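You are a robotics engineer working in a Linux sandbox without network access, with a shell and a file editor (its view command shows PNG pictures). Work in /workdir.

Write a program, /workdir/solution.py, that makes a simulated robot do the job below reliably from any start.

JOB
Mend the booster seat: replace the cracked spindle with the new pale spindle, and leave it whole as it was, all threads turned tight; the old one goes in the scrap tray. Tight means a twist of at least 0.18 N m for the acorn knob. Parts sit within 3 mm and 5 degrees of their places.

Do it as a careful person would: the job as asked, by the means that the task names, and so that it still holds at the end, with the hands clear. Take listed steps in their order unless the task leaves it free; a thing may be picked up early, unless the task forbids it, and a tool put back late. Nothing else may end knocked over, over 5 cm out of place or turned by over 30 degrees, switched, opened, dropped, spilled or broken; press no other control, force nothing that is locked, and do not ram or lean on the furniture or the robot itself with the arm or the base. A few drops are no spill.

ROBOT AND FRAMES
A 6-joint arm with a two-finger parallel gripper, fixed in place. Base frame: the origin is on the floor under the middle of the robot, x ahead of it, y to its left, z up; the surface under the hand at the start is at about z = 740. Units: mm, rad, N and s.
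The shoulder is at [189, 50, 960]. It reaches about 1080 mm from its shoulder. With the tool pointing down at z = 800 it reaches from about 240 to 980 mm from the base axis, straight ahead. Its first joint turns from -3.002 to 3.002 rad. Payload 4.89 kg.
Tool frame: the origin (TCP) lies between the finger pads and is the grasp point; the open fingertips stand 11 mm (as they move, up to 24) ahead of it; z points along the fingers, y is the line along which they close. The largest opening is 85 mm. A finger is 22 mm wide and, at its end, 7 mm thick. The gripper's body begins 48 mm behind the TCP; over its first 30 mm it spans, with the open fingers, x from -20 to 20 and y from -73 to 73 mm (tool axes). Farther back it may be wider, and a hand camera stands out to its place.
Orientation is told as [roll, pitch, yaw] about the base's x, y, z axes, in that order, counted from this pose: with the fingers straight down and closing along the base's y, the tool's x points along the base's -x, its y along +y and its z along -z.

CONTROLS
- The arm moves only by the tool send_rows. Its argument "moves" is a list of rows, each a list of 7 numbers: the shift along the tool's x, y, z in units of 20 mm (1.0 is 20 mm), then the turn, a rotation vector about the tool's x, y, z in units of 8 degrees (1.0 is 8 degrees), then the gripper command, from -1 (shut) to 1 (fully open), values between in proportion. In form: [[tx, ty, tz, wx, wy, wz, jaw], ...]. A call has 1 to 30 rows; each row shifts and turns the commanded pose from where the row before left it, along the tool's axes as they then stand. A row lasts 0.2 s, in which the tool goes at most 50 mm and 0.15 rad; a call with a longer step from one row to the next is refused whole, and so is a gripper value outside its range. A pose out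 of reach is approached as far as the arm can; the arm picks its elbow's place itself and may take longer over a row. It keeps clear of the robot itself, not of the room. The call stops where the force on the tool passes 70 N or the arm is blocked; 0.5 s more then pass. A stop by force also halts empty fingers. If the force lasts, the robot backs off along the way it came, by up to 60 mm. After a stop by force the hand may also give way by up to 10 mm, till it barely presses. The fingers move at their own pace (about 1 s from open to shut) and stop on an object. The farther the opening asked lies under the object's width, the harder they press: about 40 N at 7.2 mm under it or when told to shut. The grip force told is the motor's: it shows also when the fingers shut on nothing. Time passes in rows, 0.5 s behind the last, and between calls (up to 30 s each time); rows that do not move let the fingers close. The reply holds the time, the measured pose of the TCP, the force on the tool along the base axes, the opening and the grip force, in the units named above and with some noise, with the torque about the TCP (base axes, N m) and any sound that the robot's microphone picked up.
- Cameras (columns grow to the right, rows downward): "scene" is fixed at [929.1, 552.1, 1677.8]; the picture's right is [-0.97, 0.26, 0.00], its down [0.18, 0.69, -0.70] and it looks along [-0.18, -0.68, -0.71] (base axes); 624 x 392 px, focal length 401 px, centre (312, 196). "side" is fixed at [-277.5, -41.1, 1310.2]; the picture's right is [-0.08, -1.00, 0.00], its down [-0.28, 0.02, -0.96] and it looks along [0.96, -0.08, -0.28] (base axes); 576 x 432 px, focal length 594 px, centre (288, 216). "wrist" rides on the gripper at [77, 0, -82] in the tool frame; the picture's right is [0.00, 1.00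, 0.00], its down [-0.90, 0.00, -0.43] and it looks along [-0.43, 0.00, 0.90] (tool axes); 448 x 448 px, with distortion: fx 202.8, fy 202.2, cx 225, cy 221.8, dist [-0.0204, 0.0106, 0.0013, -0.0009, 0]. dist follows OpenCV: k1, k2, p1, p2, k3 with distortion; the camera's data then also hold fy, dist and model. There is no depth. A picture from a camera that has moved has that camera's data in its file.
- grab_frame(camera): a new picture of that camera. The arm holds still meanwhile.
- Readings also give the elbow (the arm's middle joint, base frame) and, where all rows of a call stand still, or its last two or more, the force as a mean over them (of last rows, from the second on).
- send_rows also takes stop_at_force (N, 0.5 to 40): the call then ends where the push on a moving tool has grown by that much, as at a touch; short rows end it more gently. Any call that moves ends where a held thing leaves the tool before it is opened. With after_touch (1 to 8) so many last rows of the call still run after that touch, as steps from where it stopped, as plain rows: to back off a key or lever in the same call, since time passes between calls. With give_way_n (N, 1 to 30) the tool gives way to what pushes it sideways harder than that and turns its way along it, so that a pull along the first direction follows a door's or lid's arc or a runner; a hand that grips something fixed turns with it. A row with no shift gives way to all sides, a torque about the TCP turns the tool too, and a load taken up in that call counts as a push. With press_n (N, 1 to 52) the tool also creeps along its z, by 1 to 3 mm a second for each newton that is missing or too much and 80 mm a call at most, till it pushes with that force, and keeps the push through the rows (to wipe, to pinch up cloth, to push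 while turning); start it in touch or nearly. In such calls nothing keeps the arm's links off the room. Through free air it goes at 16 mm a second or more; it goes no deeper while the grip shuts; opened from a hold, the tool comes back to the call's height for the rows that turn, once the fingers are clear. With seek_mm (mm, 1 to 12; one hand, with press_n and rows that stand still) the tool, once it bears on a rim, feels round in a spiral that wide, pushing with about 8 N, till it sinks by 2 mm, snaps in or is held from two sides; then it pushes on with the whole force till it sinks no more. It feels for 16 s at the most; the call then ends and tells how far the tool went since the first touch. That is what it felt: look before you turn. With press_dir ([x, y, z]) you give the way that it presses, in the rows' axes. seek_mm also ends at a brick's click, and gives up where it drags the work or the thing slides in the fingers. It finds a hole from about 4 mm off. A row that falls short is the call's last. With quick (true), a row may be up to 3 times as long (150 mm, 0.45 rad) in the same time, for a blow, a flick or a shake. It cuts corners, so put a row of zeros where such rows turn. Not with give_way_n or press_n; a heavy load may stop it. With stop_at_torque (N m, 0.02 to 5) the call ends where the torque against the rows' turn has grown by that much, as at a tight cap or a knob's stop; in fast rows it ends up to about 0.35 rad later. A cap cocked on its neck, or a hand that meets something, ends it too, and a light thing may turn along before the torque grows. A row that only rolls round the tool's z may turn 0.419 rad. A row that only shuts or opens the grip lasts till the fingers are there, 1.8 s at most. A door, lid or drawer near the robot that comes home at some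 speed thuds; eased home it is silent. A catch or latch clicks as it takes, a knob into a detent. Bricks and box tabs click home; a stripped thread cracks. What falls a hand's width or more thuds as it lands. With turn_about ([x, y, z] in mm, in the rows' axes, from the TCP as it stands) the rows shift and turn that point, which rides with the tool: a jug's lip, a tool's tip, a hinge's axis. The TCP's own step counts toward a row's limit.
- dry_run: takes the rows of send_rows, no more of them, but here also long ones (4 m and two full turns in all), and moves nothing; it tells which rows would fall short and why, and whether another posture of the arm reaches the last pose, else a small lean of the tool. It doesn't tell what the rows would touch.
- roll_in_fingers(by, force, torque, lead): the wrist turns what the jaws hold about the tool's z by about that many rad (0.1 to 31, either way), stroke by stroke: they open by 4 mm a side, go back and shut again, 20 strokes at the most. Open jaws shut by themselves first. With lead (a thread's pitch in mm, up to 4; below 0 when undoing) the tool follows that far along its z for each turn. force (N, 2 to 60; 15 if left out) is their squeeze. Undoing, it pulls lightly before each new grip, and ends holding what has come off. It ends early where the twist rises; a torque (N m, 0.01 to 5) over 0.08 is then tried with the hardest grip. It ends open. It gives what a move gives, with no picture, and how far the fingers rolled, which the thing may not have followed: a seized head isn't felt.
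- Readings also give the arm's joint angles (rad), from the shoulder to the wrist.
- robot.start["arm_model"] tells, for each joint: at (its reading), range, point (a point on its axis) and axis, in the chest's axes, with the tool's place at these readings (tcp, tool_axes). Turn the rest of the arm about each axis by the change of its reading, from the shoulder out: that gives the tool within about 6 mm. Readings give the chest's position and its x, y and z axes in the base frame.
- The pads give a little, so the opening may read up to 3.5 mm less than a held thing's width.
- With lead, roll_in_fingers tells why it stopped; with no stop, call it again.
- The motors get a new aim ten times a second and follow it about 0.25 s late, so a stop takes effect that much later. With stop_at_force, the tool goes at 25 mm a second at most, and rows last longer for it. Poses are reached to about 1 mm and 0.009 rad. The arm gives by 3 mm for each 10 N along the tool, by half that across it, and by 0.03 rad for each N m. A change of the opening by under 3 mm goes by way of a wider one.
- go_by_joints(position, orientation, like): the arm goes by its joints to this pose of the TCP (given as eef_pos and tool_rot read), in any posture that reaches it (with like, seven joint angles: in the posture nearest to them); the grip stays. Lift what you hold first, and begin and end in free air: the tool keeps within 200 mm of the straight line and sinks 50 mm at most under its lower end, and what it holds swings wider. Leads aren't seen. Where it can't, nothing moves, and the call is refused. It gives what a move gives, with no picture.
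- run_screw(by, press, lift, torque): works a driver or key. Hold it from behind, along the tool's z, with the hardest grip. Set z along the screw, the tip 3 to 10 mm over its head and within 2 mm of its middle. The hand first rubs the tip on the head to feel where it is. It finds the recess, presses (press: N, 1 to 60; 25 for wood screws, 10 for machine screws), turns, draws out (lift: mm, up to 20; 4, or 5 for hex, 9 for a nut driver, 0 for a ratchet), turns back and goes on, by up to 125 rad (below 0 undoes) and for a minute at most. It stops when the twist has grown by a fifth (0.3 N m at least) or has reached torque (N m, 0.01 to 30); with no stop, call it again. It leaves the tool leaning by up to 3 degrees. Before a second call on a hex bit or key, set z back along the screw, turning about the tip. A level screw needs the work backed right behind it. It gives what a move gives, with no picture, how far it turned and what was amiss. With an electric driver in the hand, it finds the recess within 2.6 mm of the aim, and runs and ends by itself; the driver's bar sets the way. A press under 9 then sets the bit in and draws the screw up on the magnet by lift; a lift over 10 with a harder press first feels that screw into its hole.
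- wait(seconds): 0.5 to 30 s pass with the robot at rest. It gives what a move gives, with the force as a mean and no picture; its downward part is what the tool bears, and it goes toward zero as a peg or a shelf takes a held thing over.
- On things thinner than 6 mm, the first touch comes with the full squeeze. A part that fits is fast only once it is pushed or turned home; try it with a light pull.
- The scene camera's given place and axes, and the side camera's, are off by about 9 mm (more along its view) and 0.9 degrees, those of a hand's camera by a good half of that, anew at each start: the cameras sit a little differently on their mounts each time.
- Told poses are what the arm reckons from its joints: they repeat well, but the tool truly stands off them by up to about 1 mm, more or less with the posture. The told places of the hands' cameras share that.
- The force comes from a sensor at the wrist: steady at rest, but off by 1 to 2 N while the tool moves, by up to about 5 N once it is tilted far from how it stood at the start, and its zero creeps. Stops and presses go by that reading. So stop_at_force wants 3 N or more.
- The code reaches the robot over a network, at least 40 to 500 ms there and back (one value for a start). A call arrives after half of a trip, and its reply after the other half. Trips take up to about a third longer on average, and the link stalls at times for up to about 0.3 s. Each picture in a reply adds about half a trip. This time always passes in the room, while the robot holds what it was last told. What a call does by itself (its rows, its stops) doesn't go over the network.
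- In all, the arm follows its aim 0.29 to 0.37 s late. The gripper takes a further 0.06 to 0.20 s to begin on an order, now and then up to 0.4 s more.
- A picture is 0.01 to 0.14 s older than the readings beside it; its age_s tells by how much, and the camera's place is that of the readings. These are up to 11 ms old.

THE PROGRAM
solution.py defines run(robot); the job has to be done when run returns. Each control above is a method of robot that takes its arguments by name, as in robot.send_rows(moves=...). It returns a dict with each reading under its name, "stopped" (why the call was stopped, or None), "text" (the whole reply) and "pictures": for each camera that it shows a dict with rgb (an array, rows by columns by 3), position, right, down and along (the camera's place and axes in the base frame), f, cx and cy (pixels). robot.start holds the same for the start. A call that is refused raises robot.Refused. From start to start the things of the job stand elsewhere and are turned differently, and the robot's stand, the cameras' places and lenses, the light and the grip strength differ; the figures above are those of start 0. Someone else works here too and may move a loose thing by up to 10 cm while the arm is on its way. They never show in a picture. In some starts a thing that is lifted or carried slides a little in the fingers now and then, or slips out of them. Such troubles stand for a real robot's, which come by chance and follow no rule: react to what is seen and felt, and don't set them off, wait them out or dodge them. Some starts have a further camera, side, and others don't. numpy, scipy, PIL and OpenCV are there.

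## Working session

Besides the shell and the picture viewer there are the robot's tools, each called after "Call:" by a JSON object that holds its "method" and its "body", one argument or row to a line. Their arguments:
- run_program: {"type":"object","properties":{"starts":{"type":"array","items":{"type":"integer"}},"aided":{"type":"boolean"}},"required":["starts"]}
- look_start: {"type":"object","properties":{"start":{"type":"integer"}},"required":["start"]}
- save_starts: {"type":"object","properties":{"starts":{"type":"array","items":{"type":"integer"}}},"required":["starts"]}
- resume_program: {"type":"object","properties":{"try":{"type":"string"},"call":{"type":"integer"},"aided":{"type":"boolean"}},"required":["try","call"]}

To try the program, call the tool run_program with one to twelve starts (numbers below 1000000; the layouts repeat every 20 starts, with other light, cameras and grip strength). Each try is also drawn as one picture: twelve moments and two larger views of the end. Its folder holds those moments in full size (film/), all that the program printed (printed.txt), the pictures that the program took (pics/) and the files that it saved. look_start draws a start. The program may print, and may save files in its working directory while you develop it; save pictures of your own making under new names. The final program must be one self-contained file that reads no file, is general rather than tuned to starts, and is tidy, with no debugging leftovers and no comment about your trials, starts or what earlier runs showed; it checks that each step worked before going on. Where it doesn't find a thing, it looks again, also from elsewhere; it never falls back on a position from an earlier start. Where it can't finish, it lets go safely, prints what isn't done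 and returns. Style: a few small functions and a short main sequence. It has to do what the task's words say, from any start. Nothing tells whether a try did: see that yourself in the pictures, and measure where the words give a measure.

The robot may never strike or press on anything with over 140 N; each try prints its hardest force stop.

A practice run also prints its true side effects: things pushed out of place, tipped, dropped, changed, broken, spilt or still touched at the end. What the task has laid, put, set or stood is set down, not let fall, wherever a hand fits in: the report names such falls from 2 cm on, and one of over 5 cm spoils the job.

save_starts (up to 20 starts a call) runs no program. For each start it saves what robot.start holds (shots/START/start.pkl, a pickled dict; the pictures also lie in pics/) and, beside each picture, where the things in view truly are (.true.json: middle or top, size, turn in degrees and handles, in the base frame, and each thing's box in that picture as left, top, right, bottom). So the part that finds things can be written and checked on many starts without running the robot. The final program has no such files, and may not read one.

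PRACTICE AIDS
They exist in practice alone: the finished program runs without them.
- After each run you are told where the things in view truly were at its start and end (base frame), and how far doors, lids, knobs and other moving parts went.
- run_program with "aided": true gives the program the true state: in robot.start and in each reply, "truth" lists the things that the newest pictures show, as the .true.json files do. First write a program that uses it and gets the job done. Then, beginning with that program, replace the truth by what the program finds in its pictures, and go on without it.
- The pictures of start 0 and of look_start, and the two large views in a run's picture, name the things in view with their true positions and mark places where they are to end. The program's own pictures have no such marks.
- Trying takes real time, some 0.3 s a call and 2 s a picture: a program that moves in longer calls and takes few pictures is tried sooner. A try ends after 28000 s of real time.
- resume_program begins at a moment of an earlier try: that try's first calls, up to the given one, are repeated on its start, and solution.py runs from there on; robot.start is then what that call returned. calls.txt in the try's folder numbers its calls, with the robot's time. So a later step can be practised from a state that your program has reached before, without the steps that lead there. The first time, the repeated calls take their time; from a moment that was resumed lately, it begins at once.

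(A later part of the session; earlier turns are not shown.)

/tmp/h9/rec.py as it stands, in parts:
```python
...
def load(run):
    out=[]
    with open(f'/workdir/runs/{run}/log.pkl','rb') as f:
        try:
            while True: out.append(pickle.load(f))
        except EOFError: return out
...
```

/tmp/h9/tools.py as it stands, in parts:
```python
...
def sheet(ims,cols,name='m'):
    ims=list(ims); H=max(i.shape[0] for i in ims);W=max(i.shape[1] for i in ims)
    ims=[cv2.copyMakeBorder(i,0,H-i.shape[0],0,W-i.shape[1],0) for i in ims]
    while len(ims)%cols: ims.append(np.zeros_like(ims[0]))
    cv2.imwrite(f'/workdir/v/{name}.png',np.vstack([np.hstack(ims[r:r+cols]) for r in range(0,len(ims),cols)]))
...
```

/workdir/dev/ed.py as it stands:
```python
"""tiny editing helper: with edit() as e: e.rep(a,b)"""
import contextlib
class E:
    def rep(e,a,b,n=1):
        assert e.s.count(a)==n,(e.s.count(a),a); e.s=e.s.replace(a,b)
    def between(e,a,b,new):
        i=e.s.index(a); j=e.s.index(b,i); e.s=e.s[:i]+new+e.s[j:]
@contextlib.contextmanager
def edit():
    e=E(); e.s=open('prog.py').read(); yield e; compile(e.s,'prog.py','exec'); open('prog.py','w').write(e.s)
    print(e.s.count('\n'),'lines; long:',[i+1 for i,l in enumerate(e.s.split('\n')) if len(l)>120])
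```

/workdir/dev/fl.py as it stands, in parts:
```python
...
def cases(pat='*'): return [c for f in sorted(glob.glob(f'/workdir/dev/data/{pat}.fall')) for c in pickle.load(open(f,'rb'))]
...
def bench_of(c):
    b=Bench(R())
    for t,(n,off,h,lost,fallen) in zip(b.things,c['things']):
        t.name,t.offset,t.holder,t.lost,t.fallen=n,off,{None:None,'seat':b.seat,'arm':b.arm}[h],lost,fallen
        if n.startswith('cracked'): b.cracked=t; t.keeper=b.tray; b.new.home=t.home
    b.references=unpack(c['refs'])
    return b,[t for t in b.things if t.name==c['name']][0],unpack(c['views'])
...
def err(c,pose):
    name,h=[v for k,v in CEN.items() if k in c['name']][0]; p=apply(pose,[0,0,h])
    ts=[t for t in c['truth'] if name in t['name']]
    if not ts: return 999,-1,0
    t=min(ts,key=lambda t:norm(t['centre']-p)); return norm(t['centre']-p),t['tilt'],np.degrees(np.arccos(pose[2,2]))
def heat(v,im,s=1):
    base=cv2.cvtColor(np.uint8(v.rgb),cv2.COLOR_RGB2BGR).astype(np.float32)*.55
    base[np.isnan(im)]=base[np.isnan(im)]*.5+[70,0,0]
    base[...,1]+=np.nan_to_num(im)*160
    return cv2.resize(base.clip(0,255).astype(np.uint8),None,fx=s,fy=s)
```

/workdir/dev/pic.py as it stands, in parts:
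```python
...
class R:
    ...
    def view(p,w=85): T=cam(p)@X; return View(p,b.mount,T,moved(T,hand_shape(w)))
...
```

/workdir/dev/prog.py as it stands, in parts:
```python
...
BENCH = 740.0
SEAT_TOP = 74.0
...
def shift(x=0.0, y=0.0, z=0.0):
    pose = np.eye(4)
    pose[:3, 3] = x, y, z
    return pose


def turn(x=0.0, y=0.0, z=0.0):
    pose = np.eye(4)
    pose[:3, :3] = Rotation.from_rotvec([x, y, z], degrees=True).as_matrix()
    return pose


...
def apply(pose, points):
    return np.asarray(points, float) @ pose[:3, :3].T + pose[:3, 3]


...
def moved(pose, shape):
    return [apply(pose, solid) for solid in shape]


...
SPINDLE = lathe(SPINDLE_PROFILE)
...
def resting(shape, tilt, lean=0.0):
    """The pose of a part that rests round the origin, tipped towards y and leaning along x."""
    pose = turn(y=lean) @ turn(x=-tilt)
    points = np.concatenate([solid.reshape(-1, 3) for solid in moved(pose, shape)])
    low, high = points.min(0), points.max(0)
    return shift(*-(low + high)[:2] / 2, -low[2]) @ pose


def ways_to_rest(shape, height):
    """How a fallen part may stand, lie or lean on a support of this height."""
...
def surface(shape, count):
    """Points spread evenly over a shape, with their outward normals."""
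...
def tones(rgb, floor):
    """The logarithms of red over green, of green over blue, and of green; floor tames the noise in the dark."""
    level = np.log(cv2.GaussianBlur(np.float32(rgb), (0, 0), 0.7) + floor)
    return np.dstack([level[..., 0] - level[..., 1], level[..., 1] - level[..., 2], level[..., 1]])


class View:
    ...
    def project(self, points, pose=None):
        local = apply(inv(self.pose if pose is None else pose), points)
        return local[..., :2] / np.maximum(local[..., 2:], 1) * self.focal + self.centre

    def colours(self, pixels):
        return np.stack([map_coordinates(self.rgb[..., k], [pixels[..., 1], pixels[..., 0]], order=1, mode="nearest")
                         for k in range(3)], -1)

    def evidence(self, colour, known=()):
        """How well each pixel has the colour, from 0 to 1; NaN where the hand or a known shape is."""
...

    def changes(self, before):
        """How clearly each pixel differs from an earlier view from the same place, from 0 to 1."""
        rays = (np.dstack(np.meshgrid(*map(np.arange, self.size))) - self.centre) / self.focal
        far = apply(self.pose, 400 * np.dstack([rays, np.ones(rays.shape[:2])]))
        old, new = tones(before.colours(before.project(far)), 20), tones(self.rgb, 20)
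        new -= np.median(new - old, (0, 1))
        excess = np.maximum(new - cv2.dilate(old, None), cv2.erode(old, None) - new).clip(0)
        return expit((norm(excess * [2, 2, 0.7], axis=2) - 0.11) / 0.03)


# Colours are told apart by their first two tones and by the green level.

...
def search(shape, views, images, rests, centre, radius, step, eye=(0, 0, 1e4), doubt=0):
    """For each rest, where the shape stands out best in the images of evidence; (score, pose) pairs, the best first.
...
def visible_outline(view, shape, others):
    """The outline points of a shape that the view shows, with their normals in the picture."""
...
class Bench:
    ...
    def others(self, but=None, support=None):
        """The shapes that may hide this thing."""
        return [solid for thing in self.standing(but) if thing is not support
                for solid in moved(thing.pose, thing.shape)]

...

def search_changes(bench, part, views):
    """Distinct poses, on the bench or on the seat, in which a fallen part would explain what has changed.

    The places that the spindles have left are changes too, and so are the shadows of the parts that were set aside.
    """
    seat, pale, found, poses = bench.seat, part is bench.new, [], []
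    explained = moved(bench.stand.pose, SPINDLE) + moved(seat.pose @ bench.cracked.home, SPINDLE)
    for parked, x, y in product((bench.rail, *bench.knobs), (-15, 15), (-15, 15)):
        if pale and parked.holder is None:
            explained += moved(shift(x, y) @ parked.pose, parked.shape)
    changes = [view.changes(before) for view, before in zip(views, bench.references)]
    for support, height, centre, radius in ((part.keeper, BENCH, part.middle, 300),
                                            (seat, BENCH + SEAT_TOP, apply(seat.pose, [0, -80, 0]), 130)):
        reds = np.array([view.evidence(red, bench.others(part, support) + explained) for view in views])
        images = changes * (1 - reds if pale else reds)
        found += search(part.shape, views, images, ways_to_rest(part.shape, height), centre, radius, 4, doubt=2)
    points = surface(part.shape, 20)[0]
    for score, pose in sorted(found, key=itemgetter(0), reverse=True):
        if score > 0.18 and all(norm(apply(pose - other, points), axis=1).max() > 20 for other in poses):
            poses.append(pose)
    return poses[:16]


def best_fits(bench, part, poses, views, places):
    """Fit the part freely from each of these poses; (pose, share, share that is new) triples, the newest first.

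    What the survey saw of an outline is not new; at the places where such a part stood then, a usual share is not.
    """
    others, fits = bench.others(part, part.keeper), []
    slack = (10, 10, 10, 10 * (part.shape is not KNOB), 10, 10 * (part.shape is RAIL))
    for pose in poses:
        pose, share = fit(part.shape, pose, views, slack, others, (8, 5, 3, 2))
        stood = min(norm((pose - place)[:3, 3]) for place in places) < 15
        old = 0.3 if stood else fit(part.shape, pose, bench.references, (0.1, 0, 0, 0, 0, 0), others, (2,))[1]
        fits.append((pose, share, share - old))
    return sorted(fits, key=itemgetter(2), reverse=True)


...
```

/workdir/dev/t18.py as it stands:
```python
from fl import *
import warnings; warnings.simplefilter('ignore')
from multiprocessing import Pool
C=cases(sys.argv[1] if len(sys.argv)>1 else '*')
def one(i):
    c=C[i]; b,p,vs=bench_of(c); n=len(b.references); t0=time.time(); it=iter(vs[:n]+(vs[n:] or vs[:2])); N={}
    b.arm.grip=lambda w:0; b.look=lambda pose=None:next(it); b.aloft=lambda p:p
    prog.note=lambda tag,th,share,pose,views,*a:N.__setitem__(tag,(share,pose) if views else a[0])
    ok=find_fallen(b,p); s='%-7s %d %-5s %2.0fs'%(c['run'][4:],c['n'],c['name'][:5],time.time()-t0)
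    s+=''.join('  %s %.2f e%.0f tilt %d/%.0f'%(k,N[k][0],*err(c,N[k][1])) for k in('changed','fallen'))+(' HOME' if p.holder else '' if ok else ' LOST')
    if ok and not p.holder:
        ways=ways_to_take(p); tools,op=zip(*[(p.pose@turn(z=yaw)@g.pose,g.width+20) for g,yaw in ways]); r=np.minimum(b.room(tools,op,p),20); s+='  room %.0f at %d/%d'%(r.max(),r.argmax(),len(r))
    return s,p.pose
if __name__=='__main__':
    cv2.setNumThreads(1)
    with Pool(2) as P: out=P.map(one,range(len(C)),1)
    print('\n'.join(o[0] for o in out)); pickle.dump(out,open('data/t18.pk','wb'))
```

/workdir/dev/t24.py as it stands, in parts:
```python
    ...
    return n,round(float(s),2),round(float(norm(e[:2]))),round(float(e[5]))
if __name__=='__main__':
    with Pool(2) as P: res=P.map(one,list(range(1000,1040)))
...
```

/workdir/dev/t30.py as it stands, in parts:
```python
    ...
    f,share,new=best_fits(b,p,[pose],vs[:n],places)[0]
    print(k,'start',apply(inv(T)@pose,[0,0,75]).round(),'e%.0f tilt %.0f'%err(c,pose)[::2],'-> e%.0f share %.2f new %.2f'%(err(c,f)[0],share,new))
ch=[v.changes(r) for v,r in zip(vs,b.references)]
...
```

```bash
cd /workdir/dev; export OMP_NUM_THREADS=1; python3 h2.py 038_start9; cat > t32.py <<'E'
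from fl import *
import warnings; warnings.simplefilter('ignore')
c=cases(sys.argv[1])[0]; b,p,vs=bench_of(c); n=len(b.references); T=b.seat.pose
t=[t for t in c['truth'] if 'pale' in t['name']][-1]; print(t['centre'],t['tilt'],t['yaw'],len(vs))
places=[shift(z=4)@T@p.home,b.stand.pose]
trues=[shift(*t['centre'][:2],BENCH)@turn(z=y)@resting(SPINDLE,93) for y in range(0,360,10)]
true=best_fits(b,p,trues,vs[:n],places)[0]; print('best near truth',true[1:],err(c,true[0]))
for k,pose in enumerate(search_changes(b,p,vs[:n])[:8]):
    f,share,new=best_fits(b,p,[pose],vs[:n],places)[0]
    print(k,'start',apply(inv(T)@pose,[0,0,75]).round(),'e%.0f tilt %.0f'%err(c,pose)[::2],'-> e%.0f share %.2f new %.2f'%(err(c,f)[0],share,new))
ex=moved(b.stand.pose,SPINDLE)+[s for k in (b.rail,*b.knobs) for x in(-15,15) for y in(-15,15) for s in moved(shift(x,y)@k.pose,k.shape)]
ims=[]
for v,r in zip(vs,b.references):
    px=v.project(np.array(t['centre'])).astype(int)
    if (px<20).any() or (px>428).any(): continue
    h=heat(v,v.changes(r)*(1-v.evidence(red,b.others(p,p.keeper)+ex))); r=np.uint8(v.rgb[:,:,::-1])
    cut=lambda a:cv2.resize(cv2.getRectSubPix(a,(90,90),tuple(map(float,px))),None,fx=2,fy=2)
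    ims.append(np.vstack([cut(r),cut(h)]))
sheet(ims[:6],6)
E
python3 t32.py 038_start9
```

```text
038_start9 1 False
[504.0, -365.0, 748.0] 93 -135.0 10
best near truth (np.float64(0.6498316498316499), np.float64(0.3549163955943617)) (np.float64(1.2828537009776124), 93, np.float64(93.06487207463088))
0 start [ 435. -123.   28.] e197 tilt 110 -> e201 share 0.53 new 0.03
1 start [ 421. -126.   46.] e187 tilt 55 -> e182 share 0.62 new 0.08
2 start [ 400. -129.   63.] e175 tilt 35 -> e177 share 0.53 new -0.07
3 start [ 412. -123.   24.] e175 tilt 75 -> e176 share 0.49 new 0.01
4 start [ 415. -121.    8.] e176 tilt 93 -> e170 share 0.63 new 0.02
5 start [ 415. -121.    8.] e176 tilt 93 -> e173 share 0.53 new -0.09
6 start [ 396. -123.    8.] e159 tilt 93 -> e167 share 0.66 new 0.04
7 start [ 424. -123.   28.] e185 tilt 110 -> e188 share 0.61 new 0.12
```

View /workdir/v/m.png

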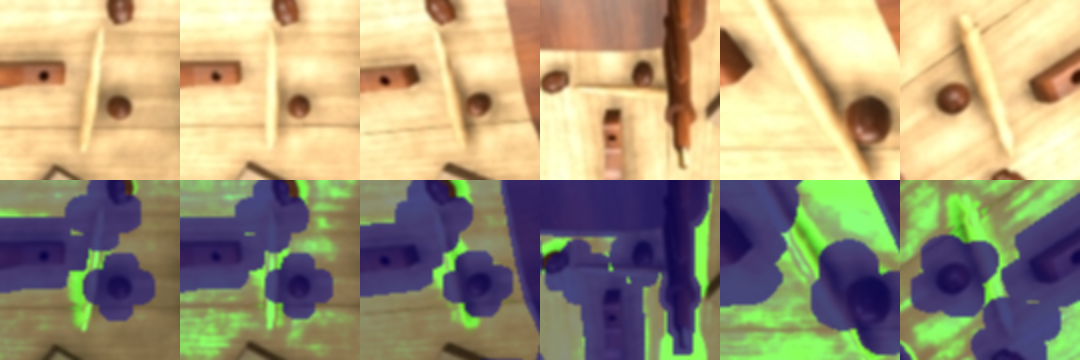

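```bash
cd /workdir/dev; export OMP_NUM_THREADS=1; (python3 h2.py 038_start8 038_start16 038_start18 >/dev/null & mkdir -p /tmp/h16; cp rec.py tools.py h2.py /tmp/h16; cp prog_v16.py /tmp/h16/prog.py; cd /tmp/h16; sed -i "s#f'data/#f'/workdir/dev/data/#" h2.py; python3 h2.py 037_start9 037_start4 037_start12 >/dev/null; wait); cd /workdir/dev; cat > t33.py <<'E'
from fl import *
import warnings; warnings.simplefilter('ignore')
from multiprocessing import Pool
C=[c for c in cases('*') if c['name'].startswith('new')]
def diff(v,before):
    rays=(np.dstack(np.meshgrid(*map(np.arange,v.size)))-v.centre)/v.focal
    far=apply(v.pose,400*np.dstack([rays,np.ones(rays.shape[:2])]))
    d=tones(v.rgb,20)-tones(before.colours(before.project(far)),20); return d-np.median(d,(0,1))
def one(i):
    c=C[i]; b,p,vs=bench_of(c); vs=vs[:len(b.references)]; seat=b.seat
    t=[t for t in c['truth'] if 'pale' in t['name']][-1]
    if t['centre'][2]>800 and t['tilt']>45: return None
    ghost=moved(b.stand.pose,SPINDLE)+moved(seat.pose@b.cracked.home,SPINDLE)
    sh=[s for k in (b.rail,*b.knobs) for x in(-15,15) for y in(-15,15) for s in moved(shift(x,y)@k.pose,k.shape)]
    oth=b.others(p,p.keeper); D=[diff(v,r) for v,r in zip(vs,b.references)]
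    notred=np.array([1-v.evidence(red,oth+ghost) for v in vs])
    E={'now':[v.changes(r)*(1-v.evidence(red,oth+ghost+sh)) for v,r in zip(vs,b.references)],
       'ochre':[v.evidence(ochre,oth+ghost) for v in vs],
       'bright':notred*[expit(d[...,2]/.04) for d in D],
       'yellow':notred*[expit((d[...,1]-.03)/.02) for d in D],
       'b+y':notred*[expit((d[...,2]+1.5*d[...,1])/.05) for d in D]}
    s='%-12s %2d '%(c['run'],t['tilt'])
    for k,im in E.items():
        f=search(p.shape,vs,im,ways_to_rest(p.shape,BENCH),p.middle,300,4,doubt=2); pts=surface(p.shape,20)[0]; ps=[]
        for sc,pose in f:
            if all(norm(apply(pose-o,pts),axis=1).max()>20 for _,o in ps): ps.append((sc,pose))
            if len(ps)>=16: break
        r=[(j,sc) for j,(sc,pose) in enumerate(ps) if err(c,pose)[0]<25 and abs(err(c,pose)[2]-t['tilt'])<25]
        s+=' | %s %s'%(k,'%2d %.2f'%r[0] if r else ' -  -  ')
    return s
if __name__=='__main__':
    cv2.setNumThreads(1)
    with Pool(2) as P: print('\n'.join(filter(None,P.map(one,range(len(C)),1))))
E
timeout 500 python3 t33.py
```

```text
025_start11  93  | now  -  -   | ochre  -  -   | bright  -  -   | yellow  -  -   | b+y  -  -  
025_start13  11  | now  0 0.26 | ochre  9 0.19 | bright  -  -   | yellow  0 0.24 | b+y  -  -  
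025_start6   93  | now  1 0.36 | ochre  1 0.41 | bright  1 0.24 | yellow  5 0.27 | b+y  -  -  
025_start7    0  | now  -  -   | ochre  -  -   | bright  -  -   | yellow  -  -   | b+y  -  -  
027_start34   0  | now  -  -   | ochre  -  -   | bright  -  -   | yellow  -  -   | b+y  -  -  
027_start4   93  | now  2 0.25 | ochre  1 0.22 | bright  1 0.43 | yellow  0 0.32 | b+y  0 0.47
035_start17  93  | now  2 0.28 | ochre  4 0.27 | bright  0 0.27 | yellow  4 0.22 | b+y  0 0.31
035_start9    0  | now  0 0.24 | ochre  0 0.45 | bright  -  -   | yellow 12 0.22 | b+y  -  -  
036_start11  93  | now  -  -   | ochre  -  -   | bright  -  -   | yellow  -  -   | b+y  -  -  
036_start3   93  | now 10 0.21 | ochre  6 0.21 | bright  0 0.37 | yellow  7 0.19 | b+y  0 0.28
037_start12  93  | now  0 0.46 | ochre  -  -   | bright  0 0.35 | yellow  0 0.35 | b+y  0 0.32
037_start9   93  | now  0 0.39 | ochre  -  -   | bright  0 0.39 | yellow  -  -   | b+y 10 0.18
038_start16   0  | now  -  -   | ochre  -  -   | bright  -  -   | yellow  -  -   | b+y  -  -  
038_start18   0  | now  -  -   | ochre  -  -   | bright  -  -   | yellow  -  -   | b+y  -  -  
038_start8    0  | now  0 0.40 | ochre  0 0.49 | bright  -  -   | yellow  0 0.33 | b+y  -  -  
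038_start9   93  | now 10 0.31 | ochre  0 0.33 | bright  2 0.22 | yellow  -  -   | b+y  2 0.27
```

```bash
cd /workdir/dev; export OMP_NUM_THREADS=1; python3 - <<'E'
from ed import edit
with edit() as e:
    e.between('    def changes(self, before):','# Colours are told apart','''    def tones_beside(self, before):
        """The tones of an earlier view from the same place and of this one, brought to match."""
        rays = (np.dstack(np.meshgrid(*map(np.arange, self.size))) - self.centre) / self.focal
        far = apply(self.pose, 400 * np.dstack([rays, np.ones(rays.shape[:2])]))
        old, new = tones(before.colours(before.project(far)), 20), tones(self.rgb, 20)
        return old, new - np.median(new - old, (0, 1))


def changed(old, new):
    """How clearly each pixel's tones differ, from 0 to 1."""
    excess = np.maximum(new - cv2.dilate(old, None), cv2.erode(old, None) - new).clip(0)
    return expit((norm(excess * [2, 2, 0.7], axis=2) - 0.11) / 0.03)


def brightened(old, new):
    return expit((new - old)[..., 2] / 0.04)


''')
    e.between('def search_changes(','def best_fits(','''def distinct(shape, found):
    """Those poses of a search that score fairly and lie well apart."""
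    points, poses = surface(shape, 20)[0], []
    for score, pose in found:
        if score > 0.18 and all(norm(apply(pose - other, points), axis=1).max() > 20 for other in poses):
            poses.append(pose)
    return poses


def search_changes(bench, part, views):
    """Poses, on the bench or on the seat, in which a fallen part would explain what has changed.

    The places that the spindles have left are changes too, and are passed over.
    """
    seat, poses = bench.seat, []
    left = moved(bench.stand.pose, SPINDLE) + moved(seat.pose @ bench.cracked.home, SPINDLE)
    pairs = [view.tones_beside(before) for view, before in zip(views, bench.references)]
    for support, height, centre, radius in ((part.keeper, BENCH, part.middle, 300),
                                            (seat, BENCH + SEAT_TOP, apply(seat.pose, [0, -80, 0]), 130)):
        known = bench.others(part, support) + left
        reds = np.array([view.evidence(red, known) for view in views])
        if part is bench.new:
            clues = [[brightened(*pair) for pair in pairs] * (1 - reds), [view.evidence(ochre, known) for view in views]]
        else:
            clues = [[changed(*pair) for pair in pairs] * reds]
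        for images in clues:
            found = search(part.shape, views, images, ways_to_rest(part.shape, height), centre, radius, 4, doubt=2)
            poses += distinct(part.shape, found)[:12 // len(clues)]
    return poses


''')
E
sed -i 's/^    if ok and not p.holder:/    if ok and not p.holder and 0:/' t18.py; timeout 570 python3 t18.py > /tmp/t18_c.txt; sed 's/ *[0-9]*s  / /' /tmp/t18_c.txt | awk '{e=0; for(i=1;i<=NF;i++) if($i ~ /^e[0-9]+$/) e=substr($i,2)+0; if(e>5 || /LOST/ || /new/) print}' | cut -c1-100; wc -l /tmp/t18_c.txt
```

```text
1456 lines; long: [834]
start10 250 new s changed 0.74 e12 tilt 63/63  fallen 0.80 e3 tilt 63/62
start11 275 new s changed 0.74 e264 tilt 93/5  fallen 1.00 e135 tilt 93/3
start13 305 new s changed 0.56 e340 tilt 11/2  fallen 0.69 e290 tilt 11/109
start2  94 right changed 0.39 e215 tilt 0/13  fallen 0.44 e218 tilt 0/6 LOST
start6  226 new s changed 0.65 e3 tilt 93/87  fallen 0.69 e185 tilt 93/6
start7  255 new s changed 0.79 e3 tilt 0/0  fallen 0.73 e267 tilt 0/3
start11 283 left changed 0.40 e432 tilt 0/4  fallen 0.58 e415 tilt 0/5 LOST
start34 230 new s changed 0.74 e1 tilt 0/0  fallen 0.81 e1 tilt 0/0
start4  224 new s changed 0.75 e3 tilt 93/92  fallen 0.65 e3 tilt 93/93
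start7  193 crack changed 0.73 e998 tilt 93/91  fallen 0.70 e986 tilt 93/103
start64 223 new s changed 0.88 e1 tilt 93/93  fallen 0.87 e1 tilt 93/93
start17 226 new s changed 0.54 e90 tilt 93/73  fallen 0.79 e207 tilt 93/4
start9  225 new s changed 0.77 e1 tilt 0/0  fallen 0.82 e2 tilt 0/0
start11 227 new s changed 0.45 e552 tilt 93/13  fallen 0.50 e554 tilt 93/12
start3  226 new s changed 0.66 e3 tilt 93/90  fallen 0.63 e2 tilt 93/92
start12 228 new s changed 0.82 e1 tilt 93/93  fallen 0.81 e1 tilt 93/92
start4  226 new s changed 0.89 e1 tilt 93/93  fallen 0.91 e1 tilt 93/93
start9  225 new s changed 0.68 e5 tilt 93/87  fallen 0.63 e13 tilt 93/92
start16 228 new s changed 0.71 e0 tilt 0/0  fallen 0.64 e3 tilt 0/1
start18 225 new s changed 0.72 e2 tilt 0/0  fallen 0.76 e2 tilt 0/0
start8  228 new s changed 0.70 e3 tilt 0/1  fallen 0.68 e279 tilt 0/3
start9  226 new s changed 0.64 e1 tilt 93/93  fallen 0.64 e1 tilt 93/83
49 /tmp/t18_c.txt
```

```bash
cd /workdir/dev; export OMP_NUM_THREADS=1; cat > t34.py <<'E'
from fl import *
import warnings; warnings.simplefilter('ignore')
out=pickle.load(open('data/t18.pk','rb'))
for c,(s,pose) in zip(cases('*'),out):
    if 'new' not in c['name']: continue
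    b,p,vs=bench_of(c); oth=b.others(p,p.keeper); n=len(b.references)
    cnt=lambda V:[len(visible_outline(v,moved(pose,SPINDLE),oth)[0]) for v in V]
    print(c['run'],'e%3.0f'%err(c,pose)[0],apply(inv(b.seat.pose)@pose,[0,0,75]).round(),sum(cnt(vs[:n])),cnt(vs[n:]))
E
python3 t34.py
```

```text
025_start10 e  3 [176. -11.  63.] 387 [39, 56]
025_start11 e135 [-62.  -3. 124.] 218 [0, 1]
025_start13 e290 [-49.  21.  43.] 0 [0, 0]
025_start6 e185 [105.  -1.  96.] 6 [0, 0]
025_start7 e267 [-103.   -1.  101.] 6 [0, 0]
027_start34 e  1 [217.  91.  85.] 327 [89, 69]
027_start4 e  3 [250.  -8.  10.] 319 [74, 63]
033_start64 e  1 [ 29. -57.  82.] 498 [73, 79]
035_start17 e207 [103.   2. 134.] 43 [0, 1]
035_start9 e  2 [247.  30.  76.] 326 [57, 41]
036_start11 e554 [-100.   -1.  160.] 211 [0, 1]
036_start3 e  2 [165.  58.  10.] 277 [64, 66]
037_start12 e  1 [226. -41.  32.] 389 [81, 69]
037_start4 e  1 [  50. -114.   83.] 468 [72, 70]
037_start9 e 13 [230. -98.  10.] 303 [72, 49]
038_start16 e  3 [-21. -54. 145.] 494 [83, 85]
038_start18 e  2 [ 51. -83. 149.] 530 [86, 86]
038_start8 e279 [-103.    2.  132.] 21 [0, 4]
038_start9 e  1 [251. -55.   7.] 276 [57, 44]
```

```bash
cd /workdir/dev; ls; wc -l prog.py prog_v17.py; diff prog_v17.py prog.py
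```

```text
__pycache__
ba.py
build.py
calls.py
claims
data
drops.sh
ed.py
ed7.py
fl.py
geo.py
go.sh
h2.py
harvest.py
lib0.py
mont.py
pic.py
prog.py
prog_v1.py
prog_v10.py
prog_v11.py
prog_v12.py
prog_v13.py
prog_v14.py
prog_v15.py
prog_v16.py
prog_v17.py
prog_v2.py
prog_v3.py
prog_v4.py
prog_v5.py
prog_v6.py
prog_v7.py
prog_v8.py
prog_v9.py
rec.py
rect.py
refit.py
shapefit.py
show.py
t1.py
t10.py
t11.py
t12.py
t13.py
t14.py
t15.py
t16.py
t17.py
t18.py
t19.py
t2.py
t20.out
t20.py
t21.py
t22.py
t23.py
t24.py
t25.py
t26.py
t27.py
t28.py
t29.py
t3.py
t30.py
t31.py
t32.py
t33.py
t34.py
t4.py
t5.py
t6.py
t7.py
t8.py
t9.py
tools.py
vision.py
  1456 prog.py
  1440 prog_v17.py
  2896 total
271,272c271,272
<     def changes(self, before):
<         """How clearly each pixel differs from an earlier view from the same place, from 0 to 1."""
---
>     def tones_beside(self, before):
>         """The tones of an earlier view from the same place and of this one, brought to match."""
276,278c276,286
<         new -= np.median(new - old, (0, 1))
<         excess = np.maximum(new - cv2.dilate(old, None), cv2.erode(old, None) - new).clip(0)
<         return expit((norm(excess * [2, 2, 0.7], axis=2) - 0.11) / 0.03)
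---
>         return old, new - np.median(new - old, (0, 1))
> 
> 
> def changed(old, new):
>     """How clearly each pixel's tones differ, from 0 to 1."""
>     excess = np.maximum(new - cv2.dilate(old, None), cv2.erode(old, None) - new).clip(0)
>     return expit((norm(excess * [2, 2, 0.7], axis=2) - 0.11) / 0.03)
> 
> 
> def brightened(old, new):
>     return expit((new - old)[..., 2] / 0.04)
803a812,820
> def distinct(shape, found):
>     """Those poses of a search that score fairly and lie well apart."""
>     points, poses = surface(shape, 20)[0], []
>     for score, pose in found:
>         if score > 0.18 and all(norm(apply(pose - other, points), axis=1).max() > 20 for other in poses):
>             poses.append(pose)
>     return poses
> 
> 
805c822
<     """Distinct poses, on the bench or on the seat, in which a fallen part would explain what has changed.
---
>     """Poses, on the bench or on the seat, in which a fallen part would explain what has changed.
807c824
<     The places that the spindles have left are changes too, and so are the shadows of the parts that were set aside.
---
>     The places that the spindles have left are changes too, and are passed over.
809,814c826,828
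<     seat, pale, found, poses = bench.seat, part is bench.new, [], []
<     explained = moved(bench.stand.pose, SPINDLE) + moved(seat.pose @ bench.cracked.home, SPINDLE)
<     for parked, x, y in product((bench.rail, *bench.knobs), (-15, 15), (-15, 15)):
<         if pale and parked.holder is None:
<             explained += moved(shift(x, y) @ parked.pose, parked.shape)
<     changes = [view.changes(before) for view, before in zip(views, bench.references)]
---
>     seat, poses = bench.seat, []
>     left = moved(bench.stand.pose, SPINDLE) + moved(seat.pose @ bench.cracked.home, SPINDLE)
>     pairs = [view.tones_beside(before) for view, before in zip(views, bench.references)]
817,824c831,840
<         reds = np.array([view.evidence(red, bench.others(part, support) + explained) for view in views])
<         images = changes * (1 - reds if pale else reds)
<         found += search(part.shape, views, images, ways_to_rest(part.shape, height), centre, radius, 4, doubt=2)
<     points = surface(part.shape, 20)[0]
<     for score, pose in sorted(found, key=itemgetter(0), reverse=True):
<         if score > 0.18 and all(norm(apply(pose - other, points), axis=1).max() > 20 for other in poses):
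<             poses.append(pose)
<     return poses[:16]
---
>         known = bench.others(part, support) + left
>         reds = np.array([view.evidence(red, known) for view in views])
>         if part is bench.new:
>             clues = [[brightened(*pair) for pair in pairs] * (1 - reds), [view.evidence(ochre, known) for view in views]]
>         else:
>             clues = [[changed(*pair) for pair in pairs] * reds]
>         for images in clues:
>             found = search(part.shape, views, images, ways_to_rest(part.shape, height), centre, radius, 4, doubt=2)
>             poses += distinct(part.shape, found)[:12 // len(clues)]
>     return poses
```

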